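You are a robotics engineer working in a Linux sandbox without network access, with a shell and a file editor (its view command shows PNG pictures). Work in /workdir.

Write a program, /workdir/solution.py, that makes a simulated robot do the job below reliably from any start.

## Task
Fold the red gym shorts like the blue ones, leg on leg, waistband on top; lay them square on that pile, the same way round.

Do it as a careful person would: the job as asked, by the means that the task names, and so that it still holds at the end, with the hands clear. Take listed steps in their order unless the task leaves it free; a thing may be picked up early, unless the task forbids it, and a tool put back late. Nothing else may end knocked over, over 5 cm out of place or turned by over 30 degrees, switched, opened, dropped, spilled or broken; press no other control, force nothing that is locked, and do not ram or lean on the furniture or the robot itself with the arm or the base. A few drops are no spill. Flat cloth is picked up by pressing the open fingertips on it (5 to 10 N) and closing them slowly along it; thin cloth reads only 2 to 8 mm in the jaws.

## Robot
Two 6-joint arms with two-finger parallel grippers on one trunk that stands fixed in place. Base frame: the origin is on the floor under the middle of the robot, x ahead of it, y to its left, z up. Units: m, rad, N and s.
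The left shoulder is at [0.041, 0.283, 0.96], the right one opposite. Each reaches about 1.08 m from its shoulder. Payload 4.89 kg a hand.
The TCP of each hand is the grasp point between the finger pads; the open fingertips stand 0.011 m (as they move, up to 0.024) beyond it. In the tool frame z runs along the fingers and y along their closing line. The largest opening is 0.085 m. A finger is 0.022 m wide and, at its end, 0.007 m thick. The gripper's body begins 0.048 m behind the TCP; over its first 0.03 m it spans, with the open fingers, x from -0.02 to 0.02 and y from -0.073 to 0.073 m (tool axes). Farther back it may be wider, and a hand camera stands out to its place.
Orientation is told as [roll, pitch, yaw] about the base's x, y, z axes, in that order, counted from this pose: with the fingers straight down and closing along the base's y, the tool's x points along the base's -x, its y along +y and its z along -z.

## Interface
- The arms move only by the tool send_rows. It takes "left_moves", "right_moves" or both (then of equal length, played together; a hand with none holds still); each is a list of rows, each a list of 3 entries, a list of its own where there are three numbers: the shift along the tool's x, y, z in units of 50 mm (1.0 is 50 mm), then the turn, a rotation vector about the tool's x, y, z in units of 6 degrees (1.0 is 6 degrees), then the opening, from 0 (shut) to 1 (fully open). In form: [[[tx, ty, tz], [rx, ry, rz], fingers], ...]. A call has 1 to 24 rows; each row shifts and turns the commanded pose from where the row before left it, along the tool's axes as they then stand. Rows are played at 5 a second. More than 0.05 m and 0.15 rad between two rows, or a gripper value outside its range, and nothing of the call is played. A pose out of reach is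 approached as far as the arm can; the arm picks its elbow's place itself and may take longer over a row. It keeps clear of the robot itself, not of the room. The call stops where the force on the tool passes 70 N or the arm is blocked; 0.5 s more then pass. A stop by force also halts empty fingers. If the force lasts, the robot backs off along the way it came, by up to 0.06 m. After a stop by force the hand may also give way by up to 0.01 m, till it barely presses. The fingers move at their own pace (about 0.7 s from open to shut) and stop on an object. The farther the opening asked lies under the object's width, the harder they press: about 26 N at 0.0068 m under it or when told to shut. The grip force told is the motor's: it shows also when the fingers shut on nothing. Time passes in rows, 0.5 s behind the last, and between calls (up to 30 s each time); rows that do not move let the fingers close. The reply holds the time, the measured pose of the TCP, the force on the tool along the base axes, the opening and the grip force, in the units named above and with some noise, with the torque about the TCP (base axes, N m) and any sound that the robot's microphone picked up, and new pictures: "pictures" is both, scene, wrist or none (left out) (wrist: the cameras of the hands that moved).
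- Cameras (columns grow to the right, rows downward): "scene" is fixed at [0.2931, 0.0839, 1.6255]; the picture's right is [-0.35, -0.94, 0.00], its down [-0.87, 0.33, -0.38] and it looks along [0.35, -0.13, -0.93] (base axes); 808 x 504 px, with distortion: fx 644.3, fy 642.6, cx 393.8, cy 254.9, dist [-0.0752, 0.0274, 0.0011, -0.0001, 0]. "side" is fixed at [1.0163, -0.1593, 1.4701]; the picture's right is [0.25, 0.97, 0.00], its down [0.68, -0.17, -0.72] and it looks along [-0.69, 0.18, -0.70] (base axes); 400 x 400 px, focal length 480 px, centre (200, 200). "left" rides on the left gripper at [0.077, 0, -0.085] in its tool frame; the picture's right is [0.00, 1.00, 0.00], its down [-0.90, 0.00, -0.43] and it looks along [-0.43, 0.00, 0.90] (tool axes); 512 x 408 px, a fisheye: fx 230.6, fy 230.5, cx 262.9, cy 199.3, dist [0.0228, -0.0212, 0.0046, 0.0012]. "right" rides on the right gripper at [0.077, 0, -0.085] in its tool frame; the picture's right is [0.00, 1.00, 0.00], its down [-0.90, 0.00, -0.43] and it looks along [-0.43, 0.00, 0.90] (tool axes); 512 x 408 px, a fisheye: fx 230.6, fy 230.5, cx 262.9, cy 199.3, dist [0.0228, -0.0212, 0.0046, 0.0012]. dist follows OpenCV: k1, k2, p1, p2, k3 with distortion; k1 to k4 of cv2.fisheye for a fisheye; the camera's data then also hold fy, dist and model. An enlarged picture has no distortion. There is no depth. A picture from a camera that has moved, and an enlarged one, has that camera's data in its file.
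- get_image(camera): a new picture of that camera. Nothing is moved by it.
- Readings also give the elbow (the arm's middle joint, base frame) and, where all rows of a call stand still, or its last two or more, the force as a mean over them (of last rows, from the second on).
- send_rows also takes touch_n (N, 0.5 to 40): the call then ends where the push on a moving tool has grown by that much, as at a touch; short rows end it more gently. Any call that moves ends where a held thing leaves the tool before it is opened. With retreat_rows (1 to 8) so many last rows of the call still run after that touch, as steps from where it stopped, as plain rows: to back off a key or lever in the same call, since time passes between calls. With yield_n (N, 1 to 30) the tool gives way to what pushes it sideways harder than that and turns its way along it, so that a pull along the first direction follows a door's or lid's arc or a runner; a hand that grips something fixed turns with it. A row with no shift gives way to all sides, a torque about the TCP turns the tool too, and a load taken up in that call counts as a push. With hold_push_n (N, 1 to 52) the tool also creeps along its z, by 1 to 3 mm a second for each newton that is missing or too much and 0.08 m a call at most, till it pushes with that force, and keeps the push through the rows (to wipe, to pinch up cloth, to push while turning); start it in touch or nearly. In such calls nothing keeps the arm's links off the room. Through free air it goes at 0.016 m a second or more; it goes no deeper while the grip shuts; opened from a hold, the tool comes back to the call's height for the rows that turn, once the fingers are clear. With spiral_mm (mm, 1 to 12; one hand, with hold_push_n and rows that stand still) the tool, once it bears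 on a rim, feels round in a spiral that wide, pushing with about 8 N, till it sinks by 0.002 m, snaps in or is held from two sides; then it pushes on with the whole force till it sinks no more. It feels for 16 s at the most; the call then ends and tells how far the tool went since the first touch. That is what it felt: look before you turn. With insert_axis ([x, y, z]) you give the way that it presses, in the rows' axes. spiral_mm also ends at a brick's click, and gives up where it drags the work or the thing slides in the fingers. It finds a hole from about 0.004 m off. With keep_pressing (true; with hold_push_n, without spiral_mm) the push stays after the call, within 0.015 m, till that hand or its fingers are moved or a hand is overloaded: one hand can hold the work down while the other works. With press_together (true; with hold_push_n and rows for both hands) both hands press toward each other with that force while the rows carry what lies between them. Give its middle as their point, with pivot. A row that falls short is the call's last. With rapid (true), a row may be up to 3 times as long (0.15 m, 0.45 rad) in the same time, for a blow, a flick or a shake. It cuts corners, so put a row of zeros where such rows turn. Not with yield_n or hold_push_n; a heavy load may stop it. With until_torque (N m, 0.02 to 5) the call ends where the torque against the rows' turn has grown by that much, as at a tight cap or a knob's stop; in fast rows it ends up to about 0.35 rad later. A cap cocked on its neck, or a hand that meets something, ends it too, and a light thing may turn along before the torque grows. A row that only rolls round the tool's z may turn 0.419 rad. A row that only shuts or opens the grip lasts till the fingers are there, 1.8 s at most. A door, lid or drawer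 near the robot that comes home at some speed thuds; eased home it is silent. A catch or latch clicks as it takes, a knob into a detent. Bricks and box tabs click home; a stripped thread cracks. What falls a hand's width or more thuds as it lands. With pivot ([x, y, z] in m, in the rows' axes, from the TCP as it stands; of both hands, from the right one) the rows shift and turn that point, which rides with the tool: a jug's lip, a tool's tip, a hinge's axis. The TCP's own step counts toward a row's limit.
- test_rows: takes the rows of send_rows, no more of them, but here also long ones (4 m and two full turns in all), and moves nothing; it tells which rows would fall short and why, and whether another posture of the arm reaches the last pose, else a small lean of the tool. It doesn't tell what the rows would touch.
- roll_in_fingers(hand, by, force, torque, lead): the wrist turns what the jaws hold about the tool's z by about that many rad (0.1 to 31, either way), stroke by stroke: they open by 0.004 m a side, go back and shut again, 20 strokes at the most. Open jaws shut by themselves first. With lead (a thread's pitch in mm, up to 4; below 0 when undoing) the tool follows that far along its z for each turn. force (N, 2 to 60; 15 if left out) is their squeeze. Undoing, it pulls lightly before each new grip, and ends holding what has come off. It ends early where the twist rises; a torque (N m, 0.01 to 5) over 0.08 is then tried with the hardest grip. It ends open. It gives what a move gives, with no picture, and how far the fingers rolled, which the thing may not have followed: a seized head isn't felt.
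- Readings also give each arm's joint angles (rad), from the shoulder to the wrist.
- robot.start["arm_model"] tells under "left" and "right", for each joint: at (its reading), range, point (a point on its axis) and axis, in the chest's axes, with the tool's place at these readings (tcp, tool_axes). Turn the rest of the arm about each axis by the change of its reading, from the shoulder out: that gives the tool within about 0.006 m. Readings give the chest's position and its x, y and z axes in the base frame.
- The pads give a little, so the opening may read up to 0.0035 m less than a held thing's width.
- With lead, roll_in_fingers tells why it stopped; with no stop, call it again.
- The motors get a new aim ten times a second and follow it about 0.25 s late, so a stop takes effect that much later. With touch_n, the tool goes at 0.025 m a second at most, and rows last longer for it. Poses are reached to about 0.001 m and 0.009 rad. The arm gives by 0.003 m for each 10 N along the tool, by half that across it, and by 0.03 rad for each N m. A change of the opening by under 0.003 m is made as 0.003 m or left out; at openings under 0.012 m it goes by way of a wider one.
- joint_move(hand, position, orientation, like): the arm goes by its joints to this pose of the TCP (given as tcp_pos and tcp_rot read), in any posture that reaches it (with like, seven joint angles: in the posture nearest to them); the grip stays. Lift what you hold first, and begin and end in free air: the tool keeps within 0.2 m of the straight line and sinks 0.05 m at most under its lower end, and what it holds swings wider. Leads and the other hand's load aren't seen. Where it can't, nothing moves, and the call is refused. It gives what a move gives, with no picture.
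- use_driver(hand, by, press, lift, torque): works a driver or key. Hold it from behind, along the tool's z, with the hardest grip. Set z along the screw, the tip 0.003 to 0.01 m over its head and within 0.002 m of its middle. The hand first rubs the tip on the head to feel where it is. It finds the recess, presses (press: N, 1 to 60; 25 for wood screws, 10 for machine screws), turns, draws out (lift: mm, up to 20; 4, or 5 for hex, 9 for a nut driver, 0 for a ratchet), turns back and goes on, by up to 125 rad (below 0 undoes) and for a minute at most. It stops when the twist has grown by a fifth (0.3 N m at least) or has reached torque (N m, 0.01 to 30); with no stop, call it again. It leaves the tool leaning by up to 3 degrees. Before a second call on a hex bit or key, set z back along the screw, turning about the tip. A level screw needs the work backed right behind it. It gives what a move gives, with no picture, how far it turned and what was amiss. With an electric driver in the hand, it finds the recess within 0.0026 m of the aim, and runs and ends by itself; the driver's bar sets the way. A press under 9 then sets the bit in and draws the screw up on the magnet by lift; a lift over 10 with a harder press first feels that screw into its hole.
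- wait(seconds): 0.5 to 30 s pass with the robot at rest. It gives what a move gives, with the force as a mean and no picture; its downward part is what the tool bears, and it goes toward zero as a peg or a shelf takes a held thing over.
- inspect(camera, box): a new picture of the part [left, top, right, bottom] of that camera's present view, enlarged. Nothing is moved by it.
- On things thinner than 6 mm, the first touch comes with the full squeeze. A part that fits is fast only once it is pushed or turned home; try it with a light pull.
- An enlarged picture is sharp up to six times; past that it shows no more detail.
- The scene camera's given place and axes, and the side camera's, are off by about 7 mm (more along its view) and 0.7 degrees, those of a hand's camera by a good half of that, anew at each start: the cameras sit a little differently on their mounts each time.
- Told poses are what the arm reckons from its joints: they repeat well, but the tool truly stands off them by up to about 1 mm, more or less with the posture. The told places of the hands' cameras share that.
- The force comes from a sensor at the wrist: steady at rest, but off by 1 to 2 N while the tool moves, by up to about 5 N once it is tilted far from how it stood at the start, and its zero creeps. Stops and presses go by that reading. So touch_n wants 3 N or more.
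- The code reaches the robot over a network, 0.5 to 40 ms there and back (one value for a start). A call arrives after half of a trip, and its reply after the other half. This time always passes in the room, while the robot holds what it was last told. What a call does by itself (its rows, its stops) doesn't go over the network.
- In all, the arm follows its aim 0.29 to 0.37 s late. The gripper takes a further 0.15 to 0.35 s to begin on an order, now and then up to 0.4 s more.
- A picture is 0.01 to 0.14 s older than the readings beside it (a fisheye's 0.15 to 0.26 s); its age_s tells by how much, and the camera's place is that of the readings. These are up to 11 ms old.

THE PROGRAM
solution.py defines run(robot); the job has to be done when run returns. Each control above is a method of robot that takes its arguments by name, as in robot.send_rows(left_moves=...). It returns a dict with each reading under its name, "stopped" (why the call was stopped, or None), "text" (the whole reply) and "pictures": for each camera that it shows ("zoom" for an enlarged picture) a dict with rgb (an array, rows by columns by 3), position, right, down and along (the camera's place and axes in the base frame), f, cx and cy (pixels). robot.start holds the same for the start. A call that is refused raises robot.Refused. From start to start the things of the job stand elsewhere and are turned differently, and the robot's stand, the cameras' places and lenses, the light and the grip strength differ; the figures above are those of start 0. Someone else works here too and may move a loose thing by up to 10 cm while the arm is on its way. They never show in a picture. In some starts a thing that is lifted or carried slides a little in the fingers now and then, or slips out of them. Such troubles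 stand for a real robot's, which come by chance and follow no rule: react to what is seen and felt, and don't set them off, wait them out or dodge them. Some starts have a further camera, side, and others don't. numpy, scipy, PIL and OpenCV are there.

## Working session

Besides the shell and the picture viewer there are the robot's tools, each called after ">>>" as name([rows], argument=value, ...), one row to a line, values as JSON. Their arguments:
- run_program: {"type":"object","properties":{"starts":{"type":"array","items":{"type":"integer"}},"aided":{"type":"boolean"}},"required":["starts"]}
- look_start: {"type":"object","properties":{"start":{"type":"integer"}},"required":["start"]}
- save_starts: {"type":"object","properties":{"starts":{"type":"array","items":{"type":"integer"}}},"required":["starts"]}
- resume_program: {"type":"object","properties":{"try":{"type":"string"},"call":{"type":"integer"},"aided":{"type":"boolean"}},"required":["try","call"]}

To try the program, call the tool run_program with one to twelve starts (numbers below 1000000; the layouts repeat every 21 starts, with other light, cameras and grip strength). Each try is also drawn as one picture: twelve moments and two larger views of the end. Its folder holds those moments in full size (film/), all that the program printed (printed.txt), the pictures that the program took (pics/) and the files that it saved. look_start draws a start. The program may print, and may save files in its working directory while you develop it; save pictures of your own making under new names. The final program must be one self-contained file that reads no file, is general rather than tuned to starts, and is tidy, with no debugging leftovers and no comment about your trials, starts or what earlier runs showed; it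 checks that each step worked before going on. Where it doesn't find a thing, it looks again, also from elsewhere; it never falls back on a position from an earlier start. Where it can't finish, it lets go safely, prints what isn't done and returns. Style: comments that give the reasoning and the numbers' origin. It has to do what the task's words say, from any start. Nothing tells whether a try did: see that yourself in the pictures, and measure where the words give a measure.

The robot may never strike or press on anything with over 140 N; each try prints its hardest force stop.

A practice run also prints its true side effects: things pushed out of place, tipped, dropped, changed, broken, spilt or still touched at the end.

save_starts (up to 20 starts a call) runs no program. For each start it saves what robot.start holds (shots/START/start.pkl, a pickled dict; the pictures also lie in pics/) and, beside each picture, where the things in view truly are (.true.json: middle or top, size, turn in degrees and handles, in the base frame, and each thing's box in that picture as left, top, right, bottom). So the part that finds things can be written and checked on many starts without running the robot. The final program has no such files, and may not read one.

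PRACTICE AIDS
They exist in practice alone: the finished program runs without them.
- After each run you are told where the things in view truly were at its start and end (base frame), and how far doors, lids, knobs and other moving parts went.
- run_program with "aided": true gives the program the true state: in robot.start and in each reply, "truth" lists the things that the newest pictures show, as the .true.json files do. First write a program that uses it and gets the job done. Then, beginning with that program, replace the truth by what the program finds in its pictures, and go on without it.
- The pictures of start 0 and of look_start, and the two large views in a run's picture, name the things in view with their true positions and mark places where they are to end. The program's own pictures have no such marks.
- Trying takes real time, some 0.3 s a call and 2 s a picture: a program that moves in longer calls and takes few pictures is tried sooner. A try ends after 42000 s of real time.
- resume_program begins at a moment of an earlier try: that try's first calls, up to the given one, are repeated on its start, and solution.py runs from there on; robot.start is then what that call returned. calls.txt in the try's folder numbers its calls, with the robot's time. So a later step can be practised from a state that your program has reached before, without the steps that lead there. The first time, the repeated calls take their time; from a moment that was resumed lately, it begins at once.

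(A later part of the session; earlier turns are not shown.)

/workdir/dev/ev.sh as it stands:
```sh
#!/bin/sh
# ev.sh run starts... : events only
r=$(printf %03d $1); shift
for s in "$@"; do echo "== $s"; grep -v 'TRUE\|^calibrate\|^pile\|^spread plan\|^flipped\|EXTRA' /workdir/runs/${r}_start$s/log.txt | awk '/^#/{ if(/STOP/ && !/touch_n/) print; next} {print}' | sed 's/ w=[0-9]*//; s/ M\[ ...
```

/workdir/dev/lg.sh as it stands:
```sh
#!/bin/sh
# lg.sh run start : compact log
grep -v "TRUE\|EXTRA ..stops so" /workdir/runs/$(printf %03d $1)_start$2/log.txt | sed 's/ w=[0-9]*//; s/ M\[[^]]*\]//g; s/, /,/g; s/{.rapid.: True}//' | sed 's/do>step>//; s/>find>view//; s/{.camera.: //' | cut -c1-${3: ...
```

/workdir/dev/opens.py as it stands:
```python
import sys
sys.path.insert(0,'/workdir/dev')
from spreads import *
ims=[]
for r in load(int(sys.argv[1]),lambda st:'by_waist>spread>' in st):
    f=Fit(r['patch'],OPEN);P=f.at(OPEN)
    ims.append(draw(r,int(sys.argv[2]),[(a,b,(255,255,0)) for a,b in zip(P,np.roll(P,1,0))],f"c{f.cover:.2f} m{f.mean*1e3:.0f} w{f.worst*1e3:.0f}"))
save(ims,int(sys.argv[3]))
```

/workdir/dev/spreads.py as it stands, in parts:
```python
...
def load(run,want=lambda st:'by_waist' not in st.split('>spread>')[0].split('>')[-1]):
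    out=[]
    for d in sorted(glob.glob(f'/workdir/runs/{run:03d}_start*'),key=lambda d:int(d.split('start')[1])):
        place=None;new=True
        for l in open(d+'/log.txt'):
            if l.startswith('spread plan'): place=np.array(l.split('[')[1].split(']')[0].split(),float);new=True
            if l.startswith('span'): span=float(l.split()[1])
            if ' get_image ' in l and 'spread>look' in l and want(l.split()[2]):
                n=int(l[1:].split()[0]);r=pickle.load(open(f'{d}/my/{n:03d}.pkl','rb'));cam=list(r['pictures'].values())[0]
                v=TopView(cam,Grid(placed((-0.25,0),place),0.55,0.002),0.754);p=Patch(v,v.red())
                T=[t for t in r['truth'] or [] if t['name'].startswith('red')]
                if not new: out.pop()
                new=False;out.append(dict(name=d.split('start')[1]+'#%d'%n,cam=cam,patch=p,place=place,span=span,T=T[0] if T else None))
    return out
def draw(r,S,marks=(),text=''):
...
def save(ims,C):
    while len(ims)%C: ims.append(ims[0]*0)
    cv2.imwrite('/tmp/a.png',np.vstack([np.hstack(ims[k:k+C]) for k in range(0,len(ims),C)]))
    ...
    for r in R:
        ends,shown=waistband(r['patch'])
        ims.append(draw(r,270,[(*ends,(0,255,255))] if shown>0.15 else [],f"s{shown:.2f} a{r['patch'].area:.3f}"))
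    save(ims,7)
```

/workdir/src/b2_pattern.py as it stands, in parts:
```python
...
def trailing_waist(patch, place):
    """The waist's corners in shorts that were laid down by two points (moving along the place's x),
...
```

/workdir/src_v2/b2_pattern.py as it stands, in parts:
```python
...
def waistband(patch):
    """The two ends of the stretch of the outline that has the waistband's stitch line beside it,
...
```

>>> run_program(starts=[21,22,23,24,26,27,28,29,30,35,38,40], aided=true)

```text
start 21: the program ran to its end; ended at 467 s after 191 calls; force stops 0; side effects: none; picture: runs/019_start21/film.png
truly, at the start (base frame, m): red gym shorts middle [0.638, 0.086, 0.782], its own corners (two of the hem, then the upper outer ends) [[0.657, 0.047, 0.751], [0.751, 0.127, 0.751], [0.691, 0.214, 0.756], [0.572, 0.159, 0.752]], the middle of its top edge [0.683, 0.153, 0.751], 18% lying open
truly, at the end (base frame, m): red gym shorts middle [0.819, -0.025, 0.76], its own corners (two of the hem, then the upper outer ends) [[0.61, 0.09, 0.751], [0.664, -0.292, 0.749], [0.734, 0.116, 0.759], [1.036, 0.13, 0.769]], the middle of its top edge [0.884, 0.143, 0.763], 50% lying open

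start 22: the program ran to its end; ended at 490 s after 189 calls; force stops 0; side effects: none; picture: runs/019_start22/film.png
truly, at the start (base frame, m): red gym shorts middle [0.828, -0.392, 0.782], its own corners (two of the hem, then the upper outer ends) [[0.872, -0.395, 0.751], [0.845, -0.274, 0.751], [0.74, -0.287, 0.756], [0.733, -0.417, 0.752]], the middle of its top edge [0.79, -0.322, 0.751], 19% lying open; folded blue shorts middle [0.653, 0.165, 0.778], turned 99.0 degrees; folded blue shorts middle [0.662, 0.17, 0.762], turned 97.0 degrees; linen tray middle [0.651, 0.161, 0.756], turned 98.0 degrees
truly, at the end (base frame, m): red gym shorts middle [0.853, -0.045, 0.761], its own corners (two of the hem, then the upper outer ends) [[0.564, -0.091, 0.754], [0.92, 0.248, 0.77], [0.887, -0.109, 0.761], [0.904, -0.26, 0.753]], the middle of its top edge [1.012, -0.242, 0.751], 63% lying open

start 23: the program ran to its end; ended at 472 s after 172 calls; force stops 0; side effects: none; picture: runs/019_start23/film.png
truly, at the start (base frame, m): red gym shorts middle [0.778, 0.224, 0.782], its own corners (two of the hem, then the upper outer ends) [[0.822, 0.23, 0.751], [0.774, 0.344, 0.752], [0.673, 0.313, 0.756], [0.69, 0.183, 0.752]], the middle of its top edge [0.728, 0.286, 0.751], 19% lying open; folded blue shorts middle [0.635, 0.76, 0.778], turned 96.0 degrees; folded blue shorts middle [0.646, 0.762, 0.762], turned 95.0 degrees; linen tray middle [0.632, 0.756, 0.756], turned 95.0 degrees
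truly, at the end (base frame, m): red gym shorts middle [0.785, 0.365, 0.756], its own corners (two of the hem, then the upper outer ends) [[1.114, 0.256, 0.771], [0.612, 0.073, 0.783], [0.532, 0.49, 0.751], [0.838, 0.612, 0.751]], the middle of its top edge [0.703, 0.586, 0.751], 87% lying open

start 24: the program ran to its end; ended at 249 s after 103 calls; force stops 0; side effects: none; picture: runs/019_start24/film.png
truly, at the start (base frame, m): red gym shorts middle [0.744, -0.1, 0.782], its own corners (two of the hem, then the upper outer ends) [[0.779, -0.126, 0.751], [0.824, -0.01, 0.751], [0.729, 0.037, 0.756], [0.651, -0.067, 0.752]], the middle of its top edge [0.751, -0.02, 0.751], 19% lying open; folded blue shorts middle [0.726, 0.395, 0.778], turned 82.0 degrees
truly, at the end (base frame, m): red gym shorts middle [0.741, 0.383, 0.797], its own corners (two of the hem, then the upper outer ends) [[0.689, 0.542, 0.801], [0.723, 0.537, 0.79], [0.615, 0.453, 0.827], [0.595, 0.44, 0.795]], the middle of its top edge [0.575, 0.28, 0.803], 30% lying open

start 26: the program ran to its end; ended at 436 s after 160 calls; force stops 0; side effects: none; picture: runs/019_start26/film.png
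truly, at the start (base frame, m): red gym shorts middle [0.527, -0.526, 0.782], its own corners (two of the hem, then the upper outer ends) [[0.569, -0.535, 0.751], [0.561, -0.411, 0.752], [0.455, -0.409, 0.756], [0.429, -0.536, 0.752]], the middle of its top edge [0.499, -0.451, 0.751], 19% lying open; folded blue shorts middle [0.649, 0.07, 0.778], turned 83.0 degrees; folded blue shorts middle [0.659, 0.071, 0.762], turned 82.0 degrees; linen tray middle [0.646, 0.067, 0.756], turned 83.0 degrees
truly, at the end (base frame, m): red gym shorts middle [0.662, 0.059, 0.797], its own corners (two of the hem, then the upper outer ends) [[0.655, 0.194, 0.791], [0.612, 0.222, 0.803], [0.516, 0.148, 0.785], [0.524, 0.096, 0.835]], the middle of its top edge [0.493, -0.048, 0.787], 32% lying open

start 27: the program ran to its end; ended at 493 s after 194 calls; force stops 0; side effects: none; picture: runs/019_start27/film.png
truly, at the start (base frame, m): red gym shorts middle [0.78, -0.085, 0.782], its own corners (two of the hem, then the upper outer ends) [[0.818, -0.107, 0.751], [0.849, 0.013, 0.751], [0.749, 0.049, 0.756], [0.685, -0.064, 0.752]], the middle of its top edge [0.778, -0.005, 0.751], 18% lying open
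truly, at the end (base frame, m): red gym shorts middle [0.769, 0.439, 0.797], its own corners (two of the hem, then the upper outer ends) [[0.744, 0.594, 0.787], [0.725, 0.604, 0.788], [0.622, 0.481, 0.783], [0.652, 0.488, 0.836]], the middle of its top edge [0.619, 0.31, 0.805], 30% lying open

start 28: the program ran to its end; ended at 474 s after 175 calls; force stops 0; side effects: none; picture: runs/019_start28/film.png
truly, at the start (base frame, m): red gym shorts middle [0.818, 0.172, 0.782], its own corners (two of the hem, then the upper outer ends) [[0.777, 0.184, 0.751], [0.773, 0.06, 0.751], [0.878, 0.047, 0.756], [0.916, 0.172, 0.752]], the middle of its top edge [0.839, 0.094, 0.751], 18% lying open
truly, at the end (base frame, m): red gym shorts middle [0.601, -0.064, 0.759], its own corners (two of the hem, then the upper outer ends) [[0.577, -0.399, 0.785], [0.38, 0.233, 0.752], [0.727, 0.131, 0.767], [0.815, -0.167, 0.765]], the middle of its top edge [0.794, -0.021, 0.755], 62% lying open

start 29: the program ran to its end; ended at 443 s after 167 calls; force stops 0; side effects: none; picture: runs/019_start29/film.png
truly, at the start (base frame, m): red gym shorts middle [0.613, 0.109, 0.782], its own corners (two of the hem, then the upper outer ends) [[0.657, 0.109, 0.751], [0.623, 0.228, 0.751], [0.519, 0.21, 0.756], [0.519, 0.079, 0.752]], the middle of its top edge [0.571, 0.177, 0.751], 18% lying open; folded blue shorts middle [0.628, 0.555, 0.778], turned 87.0 degrees; folded blue shorts middle [0.638, 0.556, 0.762], turned 85.0 degrees; linen tray middle [0.625, 0.552, 0.756], turned 86.0 degrees
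truly, at the end (base frame, m): red gym shorts middle [0.603, 0.478, 0.792], its own corners (two of the hem, then the upper outer ends) [[0.597, 0.317, 0.751], [0.586, 0.682, 0.789], [0.534, 0.588, 0.833], [0.449, 0.352, 0.768]], the middle of its top edge [0.468, 0.487, 0.768], 40% lying open

start 30: the program ran to its end; ended at 461 s after 174 calls; force stops 0; side effects: none; picture: runs/019_start30/film.png
truly, at the start (base frame, m): red gym shorts middle [0.746, 0.246, 0.782], its own corners (two of the hem, then the upper outer ends) [[0.789, 0.237, 0.751], [0.779, 0.361, 0.752], [0.673, 0.363, 0.756], [0.649, 0.234, 0.752]], the middle of its top edge [0.718, 0.32, 0.751], 19% lying open
truly, at the end (base frame, m): red gym shorts middle [0.889, 0.269, 0.769], its own corners (two of the hem, then the upper outer ends) [[0.908, 0.093, 0.751], [0.962, 0.604, 0.774], [0.891, 0.215, 0.751], [0.936, 0.057, 0.765]], the middle of its top edge [0.921, 0.085, 0.781], 38% lying open

start 35: the program ran to its end; ended at 460 s after 175 calls; force stops 0; side effects: none; picture: runs/019_start35/film.png
truly, at the start (base frame, m): red gym shorts middle [0.871, -0.212, 0.782], its own corners (two of the hem, then the upper outer ends) [[0.831, -0.193, 0.751], [0.808, -0.315, 0.751], [0.909, -0.345, 0.756], [0.967, -0.228, 0.752]], the middle of its top edge [0.878, -0.292, 0.751], 18% lying open
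truly, at the end (base frame, m): red gym shorts middle [0.66, -0.271, 0.756], its own corners (two of the hem, then the upper outer ends) [[0.905, -0.071, 0.751], [0.386, -0.062, 0.757], [0.485, -0.478, 0.783], [0.826, -0.467, 0.768]], the middle of its top edge [0.663, -0.504, 0.754], 85% lying open

start 38: the program ran to its end; ended at 485 s after 172 calls; force stops 0; side effects: none; picture: runs/019_start38/film.png
truly, at the start (base frame, m): red gym shorts middle [0.68, -0.416, 0.782], its own corners (two of the hem, then the upper outer ends) [[0.723, -0.423, 0.751], [0.711, -0.3, 0.752], [0.606, -0.3, 0.756], [0.583, -0.428, 0.752]], the middle of its top edge [0.651, -0.341, 0.751], 19% lying open
truly, at the end (base frame, m): red gym shorts middle [0.888, -0.173, 0.763], its own corners (two of the hem, then the upper outer ends) [[0.926, 0.105, 0.758], [0.713, -0.418, 0.771], [0.991, -0.35, 0.759], [0.87, -0.038, 0.783]], the middle of its top edge [0.886, -0.2, 0.759], 53% lying open

start 40: the program ran to its end; ended at 494 s after 179 calls; force stops 0; side effects: none; picture: runs/019_start40/film.png
truly, at the start (base frame, m): red gym shorts middle [0.613, 0.026, 0.782], its own corners (two of the hem, then the upper outer ends) [[0.62, -0.017, 0.751], [0.732, 0.035, 0.751], [0.697, 0.135, 0.756], [0.568, 0.113, 0.752]], the middle of its top edge [0.673, 0.079, 0.751], 18% lying open
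truly, at the end (base frame, m): red gym shorts middle [0.789, -0.081, 0.763], its own corners (two of the hem, then the upper outer ends) [[1.06, -0.257, 0.751], [0.817, 0.192, 0.794], [0.586, -0.049, 0.751], [0.699, -0.239, 0.751]], the middle of its top edge [0.634, -0.127, 0.755], 58% lying open
```

```bash
cd /workdir; dev/ev.sh 19 21 22 23 24 26 27 28 29 30 35 38 40 | grep -v '^$' | sed 's/| lay plans[^|]*//; s/do>step>//; s/stopped in row//; s/; the commanded.*//' | cut -c1-250
```

```text
== 21
STEP heap 44.7 | span 0.658
STEP spread 124.4 | seen [0.708 0.042 0.158] | span 0.331
STEP open 153.6 | seen [0.935 0.007 0.031] | BACK: the fingers did not get hold of the cloth.
STEP open 156.4 | seen [0.933 0.007 0.031] | BACK: the fingers did not get hold of the cloth.
STEP heap 158.8 | span 0.508
STEP spread 233.8 | seen [0.614 0.048 0.207] | span 0.619
STEP spread 269.2 | seen [0.691 0.043 0.175] | span 0.341
STEP open 301.4 | seen [0.965 0.005 0.021] | fold ('left','right') 0.16 0.7 [[0.026,-0.013],[0.035,0.022]] | seen half [0.977 0.005 0.013]
STEP halved 321.3 | slid [0.436 0.034 2.523] [0.97 0.005 0.013] | RES beyond fold,crotch,waist,seam [ 0.007 0.095 0.037 -0.008] turn -0.101 [1.2516 0.0209 0.0861 0. ] | BACK: the shorts do not lie square on the pile.
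STEP heap 383.1 | span 0.48 | FAILED the shorts would not come out neatly folded
== 22
STEP heap 45.0 | span 0.552
STEP spread 157.3 | seen [0.61 0.048 0.182] | BACK: the cloth slipped out of the fingers.
STEP heap 181.7 | span 0.457
STEP spread 230.7 | seen [0.492 0.063 0.167] | span 0.627
STEP spread 302.0 | seen [0.73 0.039 0.129] | span 0.331
STEP open 333.1 | seen [0.972 0.004 0.019] | fold ('left','right') 0.08 0.7 [[-0.007,0.003],[-0.002,0.038]] | seen half [1.014 0.004 0.017]
STEP halved 354.4 | RES beyond fold,crotch,waist,seam [ 0.006 0.13 0.044 -0.017] turn -0.027 [1.3106 0.0197 0.1077 0. ] | BACK: the shorts do not lie square on the pile.
STEP heap 389.2 | span 0.557 | FAILED the shorts would not come out neatly folded
== 23
STEP heap 52.1 | span 0.582
STEP spread 156.7 | seen [0.599 0.048 0.22 ] | span 0.643
STEP spread 192.7 | seen [0.624 0.049 0.215] | span 0.336
STEP open 226.2 | seen [0.848 0.016 0.061] | span 0.356
STEP open 264.1 | seen [0.853 0.016 0.082] | span 0.381
STEP open 298.3 | seen [0.775 0.025 0.106] | span 0.623
STEP spread 378.6 | seen [0.628 0.047 0.22 ] | span 0.597
STEP spread 414.1 | seen [0.649 0.044 0.168] | span 0.322 | FAILED the shorts would not come out neatly folded
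== 24
STEP heap 37.3 | span 0.534
STEP spread 148.7 | seen [0.666 0.04 0.148] | span 0.346
STEP open 179.6 | seen [0.963 0.005 0.017] | fold ('left','right') 0.24 0.7 [[0.023,-0.0],[0.03,0.032]] | seen half [1.044 0.005 0.018]
STEP halved 201.3 | RES beyond fold,crotch,waist,seam [0.004 0.003 0.005 0.002] turn 0.014 [1.0078 0.0032 0.0138 0. ]
== 26
STEP heap 46.5 | span 0.616
STEP spread 163.6 | seen [0.585 0.054 0.208] | span 0.622
STEP spread 197.6 | seen [0.644 0.044 0.153] | BACK: the cloth slipped out of the fingers.
STEP heap 221.5 | span 0.608
STEP spread 268.4 | seen [0.581 0.054 0.246] | span 0.624
STEP spread 302.3 | seen [0.636 0.044 0.154] | span 0.348
STEP open 333.8 | seen [0.946 0.007 0.03 ] | span 0.341
STEP open 367.1 | seen [0.942 0.007 0.028] | fold ('left','right') 0.0 0.7 [[0.0,-0.005],[0.007,0.008]] | seen half [1.005 0.005 0.025]
STEP halved 388.9 | RES beyond fold,crotch,waist,seam [ 0.003 0.008 0.015 -0.009] turn -0.027 [1.0397 0.0044 0.0168 0. ]
== 27
STEP heap 44.9 | span 0.482
STEP spread 154.2 | seen [0.509 0.057 0.197] | span 0.507
STEP spread 227.9 | seen [0.62 0.045 0.152] | span 0.333 | BACK: the cloth slipped out of the fingers.
STEP heap 256.3 | span 0.472
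STEP spread 304.6 | seen [0.627 0.046 0.187] | span 0.614
STEP spread 338.0 | seen [0.673 0.044 0.18 ] | span 0.339
STEP open 368.4 | seen [0.928 0.009 0.03 ] | span 0.341
STEP open 399.5 | seen [0.933 0.008 0.026] | fold ('left','right') 0.24 0.7 [[0.013,0.01],[0.008,0.001]] | seen half [1.013 0.006 0.021]
STEP halved 420.7 | slid [ 0.596 -0.196 3.248] [1.021 0.006 0.02 ] | RES beyond fold,crotch,waist,seam [0.007 0.012 0.015 0.001] turn -0.022 [1.0508 0.0064 0.0188 0. ]
== 28
STEP heap 45.2 | span 0.565
STEP spread 161.4 | seen [0.597 0.051 0.218] | span 0.599
STEP spread 194.3 | seen [0.62 0.048 0.19 ] | span 0.271
STEP open 227.4 | seen [0.808 0.023 0.117] | span 0.381
STEP spread 299.5 | seen [0.545 0.058 0.191] | span 0.279
STEP open 335.8 | seen [0.764 0.026 0.122] | span 0.541
STEP spread 416.6 | seen [0.64 0.045 0.198] | span 0.628 | FAILED the shorts would not come out neatly folded
== 29
STEP heap 45.3 | span 0.474
STEP spread 155.5 | seen [0.644 0.046 0.14 ] | span 0.532
STEP spread 189.2 | seen [0.636 0.044 0.199] | span 0.318
STEP open 220.3 | seen [0.939 0.008 0.027] | span 0.641
STEP spread 251.2 | seen [0.775 0.035 0.135] | span 0.308
STEP open 286.1 | seen [0.956 0.006 0.022] | span 0.642
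STEP spread 318.4 | seen [0.748 0.038 0.146] | span 0.32
STEP open 352.4 | seen [0.934 0.007 0.032] | fold ('right','left') 0.0 0.7 [[-0.0,-0.006],[-0.001,0.006]] | seen half [0.974 0.004 0.012]
STEP halved 374.2 | slid [0.438 0.116 2.889] [0.971 0.005 0.013] | RES beyond fold,crotch,waist,seam [ 0.008 0.104 0.037 -0.001] turn -0.044 [1.2976 0.0204 0.0909 0. ] | BACK: the shorts do not lie square on the pile. | FAILED the shorts would not co
== 30
STEP heap 45.3 | BACK: the cloth slipped out of the fingers.
STEP heap 137.4 | span 0.474
STEP spread 183.9 | seen [0.626 0.048 0.226] | span 0.465
STEP spread 216.6 | seen [0.721 0.031 0.107] | span 0.498
STEP spread 249.8 | seen [0.614 0.044 0.208] | span 0.58
STEP spread 328.2 | seen [0.604 0.049 0.217] | span 0.258
STEP open 362.6 | seen [0.796 0.029 0.108] | span 0.564 | FAILED the shorts would not come out neatly folded
== 35
STEP heap 43.2 | span 0.461
STEP spread 157.3 | seen [0.727 0.035 0.143] | span 0.574
STEP spread 185.3 | seen [0.636 0.045 0.211] | span 0.336
STEP open 218.7 | seen [0.882 0.015 0.08 ] | span 0.353
STEP open 253.9 | seen [0.941 0.009 0.04 ] | span 0.349
STEP open 291.2 | seen [0.95 0.008 0.033] | fold ('right','left') 0.0 0.7 [[0.006,-0.004],[0.015,0.0]] | BACK: the hands did not get to their goal.
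STEP heap 304.3 | span 0.506
STEP spread 397.8 | seen [0.681 0.038 0.148] | span 0.317 | FAILED the shorts would not come out neatly folded
== 38
STEP heap 37.5 | span 0.399
STEP spread 146.0 | seen [0.413 0.074 0.249] | span 0.578
STEP spread 225.3 | seen [0.564 0.055 0.203] | span 0.637
STEP spread 259.8 | seen [0.654 0.046 0.194] | span 0.319
STEP open 294.7 | seen [0.891 0.014 0.058] | span 0.642
STEP spread 328.1 | seen [0.753 0.037 0.144] | span 0.336
STEP open 362.2 | seen [0.894 0.011 0.052] | span 0.344
STEP open 397.5 | seen [0.866 0.015 0.055] | #143 t=415.6 go_on_from_open>spread_by_waist>spread>hang>carry n=24 l[0.519,0.03,0.896] F[-0.1,-0.5,0.2] w0.0 r[0.572,-0.328,0.892] F[0.8,0.2,-1.2] w0.0038 STOP  4 (left hand): the held thing left the tool
STEP heap 415.6 | span 0.434 | FAILED the shorts would not come out neatly folded
== 40
STEP heap 36.8 | span 0.431
STEP spread 116.4 | seen [0.509 0.061 0.19 ] | span 0.388
STEP spread 188.6 | seen [0.59 0.047 0.167] | span 0.542
STEP spread 223.4 | seen [0.428 0.074 0.184] | span 0.504
STEP spread 300.9 | seen [0.593 0.052 0.174] | span 0.518
STEP spread 334.8 | seen [0.616 0.048 0.167] | span 0.504
STEP spread 407.0 | seen [0.427 0.068 0.286] | span 0.6 | FAILED the shorts would not come out neatly folded
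```

```bash
cd /workdir && python dev/sheet.py /tmp/a.png 310 0.3 6 19:21:fold_legs\>look 19:22:fold_legs\>look 19:29:fold_legs\>look 19:24:fold_legs\>look 19:26:fold_legs\>look 19:27:fold_legs\>look 19:21:check_pile 19:22:check_pile 19:29:check_pile 19:24:check_pile 19:26:check_pile 19:27:check_pile; for s in 21 22 29 24 26 27; do echo == $s; dev/lg.sh 19 $s 190 | grep "lay_on_pile>\(take>pinch n=5\|hang\|lay>carry\)"; done
```

```text
== 21
#147 t=366.3 lay_on_pile>take>pinch n=5 {'hold_push_n': 10} l[0.8,0.074,0.778] F[0.2,-1.2,9.7] w0.0036 r[0.669,-0.106,0.778] F[-0.2,1.3,8.8] w0.0033 
#148 t=371.5 lay_on_pile>hang>carry n=23  l[0.855,0.543,1.098] F[-0.7,-1.2,-0.6] w0.0036 r[0.703,0.352,1.095] F[-0.6,2.2,-1.8] w0.0026 
#149 t=374.6 lay_on_pile>lay>carry n=12  l[1.062,0.372,0.823] F[-1.5,0.3,0.1] w0.0033 r[0.917,0.184,0.819] F[-2.3,1.9,0.3] w0.0026 
== 22
#140 t=370.0 lay_on_pile>take>pinch n=5 {'hold_push_n': 10} l[0.762,0.127,0.778] F[-2.1,1.2,9.5] w0.0074 r[0.814,-0.102,0.779] F[0.7,0.6,10.5] w0.007 
#141 t=375.4 lay_on_pile>hang>carry n=24  l[0.44,0.551,1.102] F[0.5,-2.5,-0.7] w0.0043 r[0.474,0.312,1.102] F[-0.1,2.7,-2.2] w0.0039 
#142 t=379.1 lay_on_pile>lay>carry n=12  l[0.712,0.592,0.821] F[-0.4,-2.6,0.6] w0.0043 r[0.739,0.347,0.822] F[-2.7,3.1,1.7] w0.0035 
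== 29
#156 t=420.9 lay_on_pile>take>pinch n=5 {'hold_push_n': 10} l[0.753,0.288,0.779] F[-1.0,-1.7,8.9] w0.0041 r[0.695,0.068,0.779] F[0.9,0.1,10.2] w0.0089 
#157 t=426.0 lay_on_pile>hang>carry n=22  l[0.478,0.674,1.102] F[0.7,-1.0,-0.8] w0.0036 r[0.461,0.434,1.096] F[0.3,0.2,-1.5] w0.0024 
#158 t=429.2 lay_on_pile>lay>carry n=12  l[0.753,0.658,0.822] F[-0.7,-1.6,1.2] w0.0036 r[0.73,0.411,0.817] F[-2.1,2.9,0.3] w0.0029 
== 24
#96 t=231.5 lay_on_pile>take>pinch n=5 {'hold_push_n': 10} l[0.767,0.08,0.779] F[1.1,0.3,10.0] w0.0064 r[0.778,-0.146,0.78] F[0.4,0.1,10.7] w0.01 
#97 t=236.7 lay_on_pile>hang>carry n=23  l[0.593,0.53,1.099] F[-0.7,-2.1,-0.5] w0.006 r[0.555,0.296,1.1] F[-0.3,2.2,-1.6] w0.0064 
#98 t=239.7 lay_on_pile>lay>carry n=12  l[0.862,0.484,0.825] F[-2.9,-1.2,4.0] w0.0064 r[0.818,0.25,0.824] F[-2.5,2.3,3.0] w0.0064 
== 26
#146 t=402.3 lay_on_pile>take>pinch n=5 {'hold_push_n': 10} l[0.718,0.097,0.778] F[0.8,-0.8,10.3] w0.01 r[0.749,-0.135,0.78] F[-0.8,2.6,10.7] w0.0084 
#147 t=407.4 lay_on_pile>hang>carry n=22  l[0.538,0.503,1.103] F[0.3,-1.5,-1.4] w0.0096 r[0.513,0.269,1.097] F[0.3,1.3,-0.5] w0.0065 
#148 t=410.5 lay_on_pile>lay>carry n=12  l[0.809,0.475,0.824] F[-2.2,-3.3,0.6] w0.0096 r[0.78,0.233,0.825] F[-2.7,3.7,4.9] w0.0067 
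== 27
#180 t=462.9 lay_on_pile>take>pinch n=5 {'hold_push_n': 10} l[0.829,0.091,0.778] F[-0.6,-0.1,11.2] w0.0041 r[0.854,-0.15,0.778] F[-1.4,-0.2,11.5] w0.0091 
#181 t=468.2 lay_on_pile>hang>carry n=23  l[0.607,0.534,1.103] F[-0.7,-1.6,-1.4] w0.0041 r[0.588,0.285,1.099] F[-0.9,1.6,-0.9] w0.0089 
#182 t=471.2 lay_on_pile>lay>carry n=12  l[0.88,0.517,0.824] F[-2.2,-3.8,0.7] w0.0041 r[0.853,0.261,0.82] F[-1.9,4.5,3.2] w0.0053 
```

View /tmp/a.png

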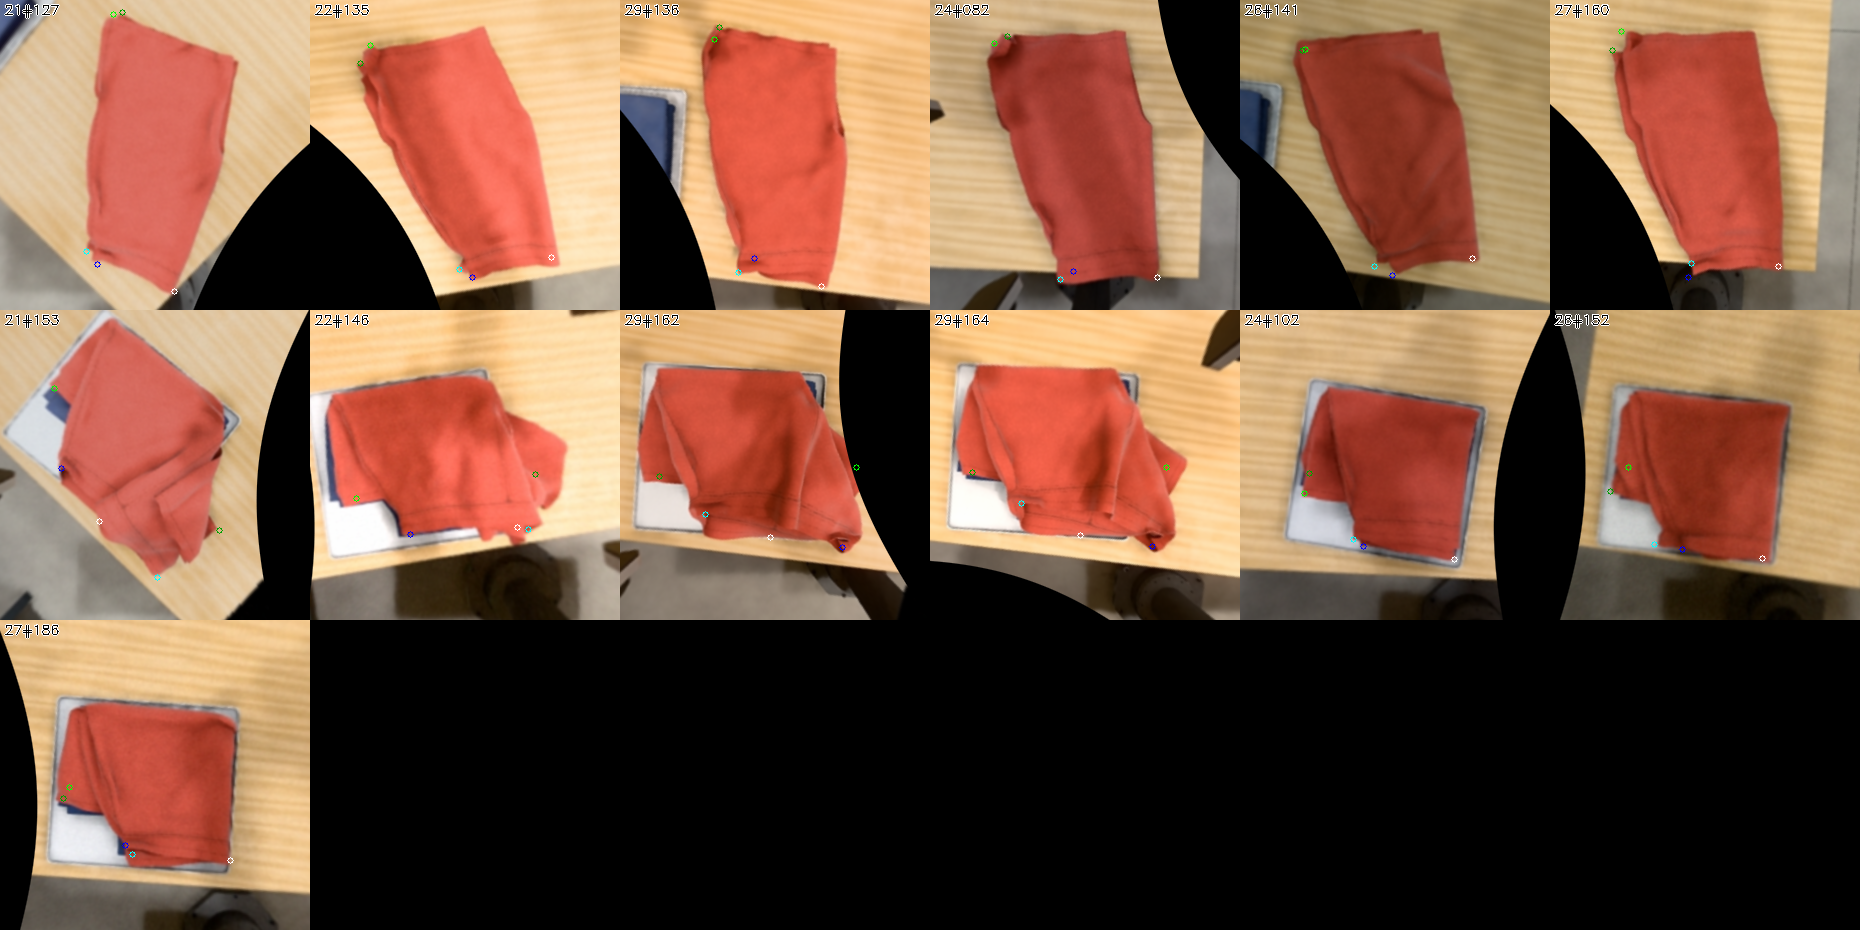

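```bash
cd /workdir && python - <<'E'
s=open('dev/spreads.py').read()
s=s.replace("""        ends,shown=waistband(r['patch'])
        ims.append(draw(r,270,[(*ends,(0,255,255))] if shown>0.15 else [],f"s{shown:.2f} a{r['patch'].area:.3f}"))
    save(ims,7)""","""        ends=trailing_waist(r['patch'],r['place'])
        ims.append(draw(r,240,[(*ends,(0,255,255))] if ends is not None else [],r['kind']))
    save(ims,8)""").replace("span=span,","span=span,kind=l.split()[2].split('>spread>')[0].split('>')[-1][-7:],")
open('dev/spreads.py','w').write(s)
E
python dev/spreads.py 19
```

```text
(no output)
```

View /tmp/a.png

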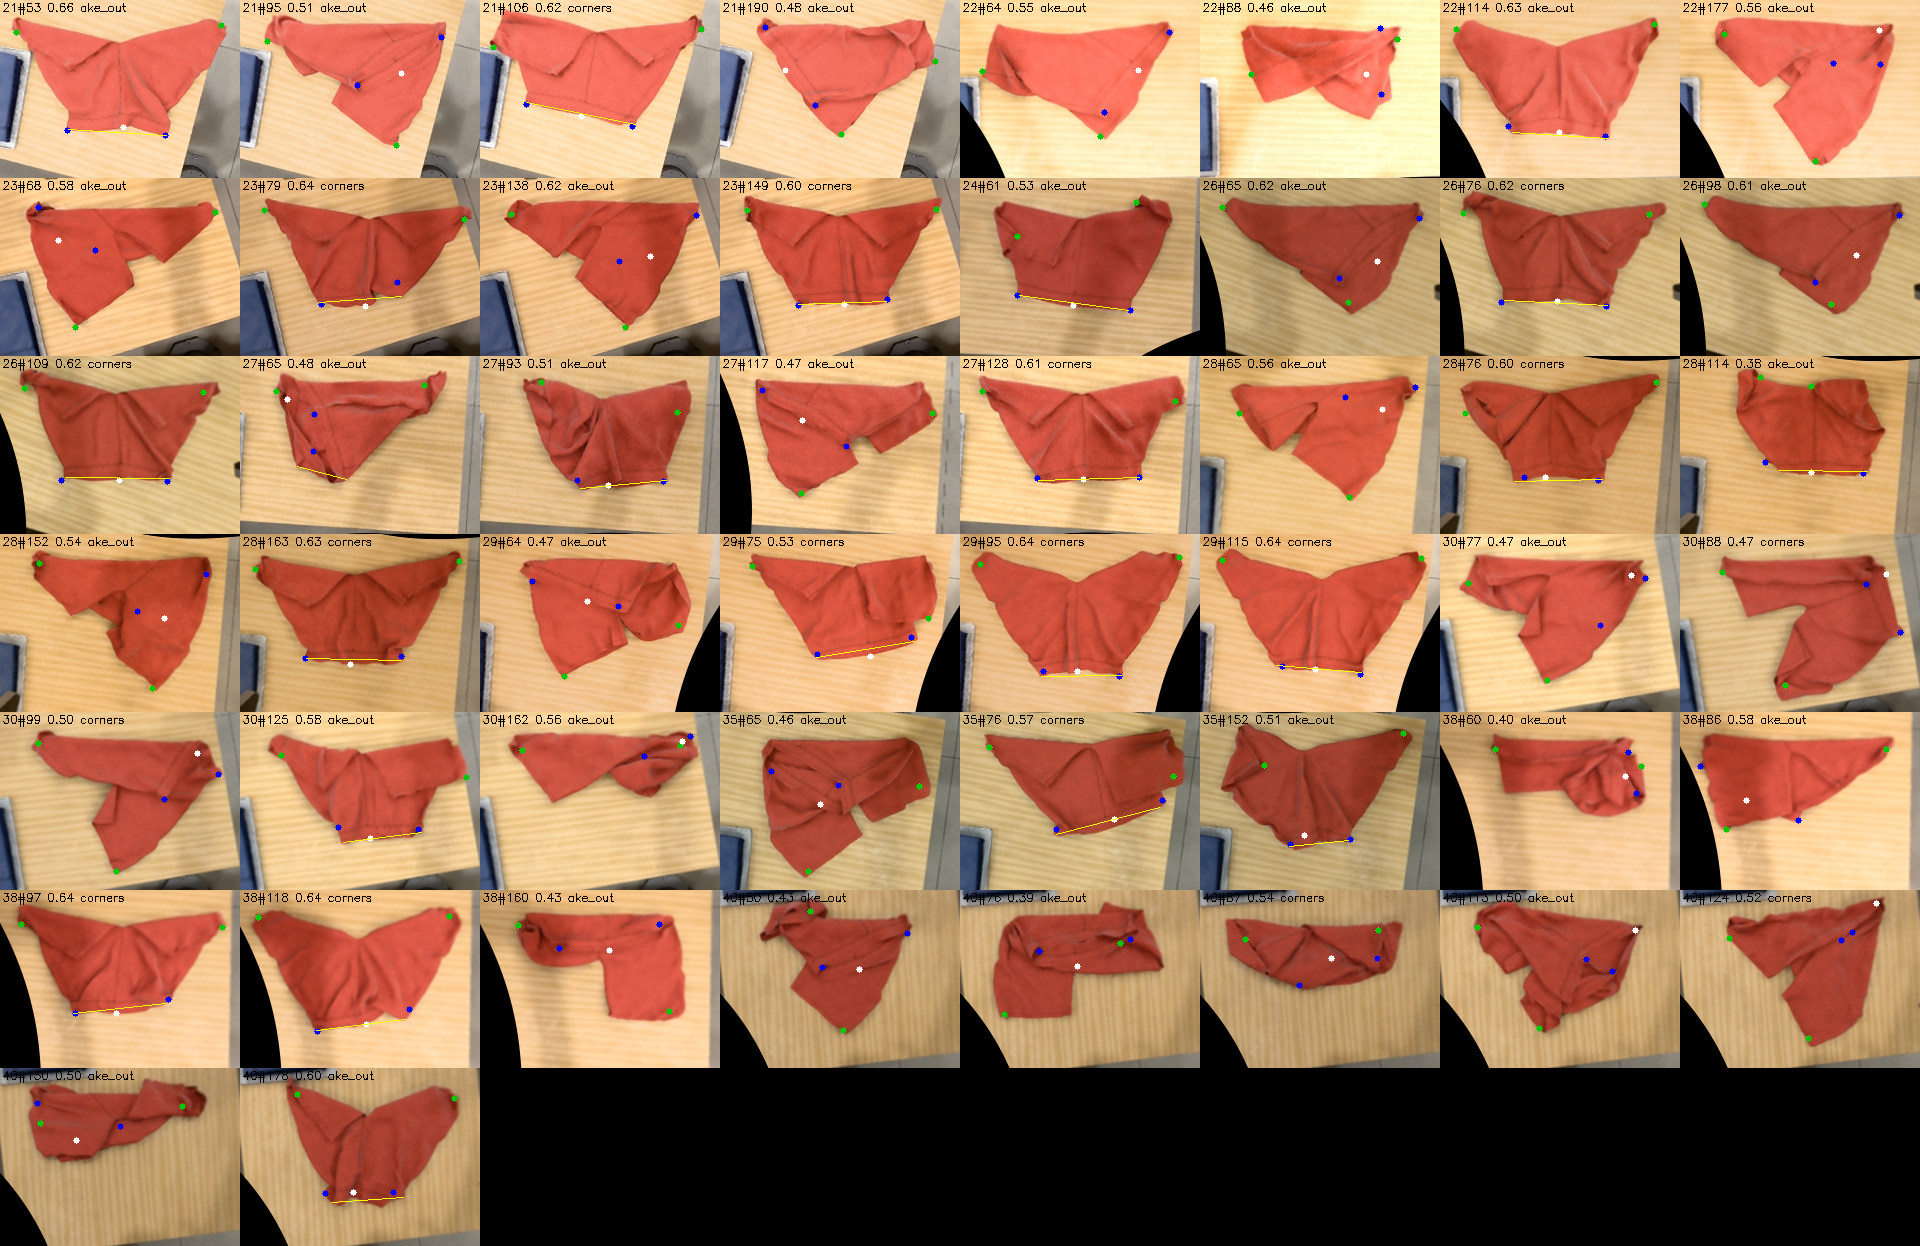

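```bash
cd /workdir && python dev/sheet.py /tmp/b.png 235 0.3 8 19:40:trail 19:38:trail 19:35:trail 19:27:trail 19:29:trail 19:22:trail; python dev/opens.py 19 300 6
```

```text
(no output)
```

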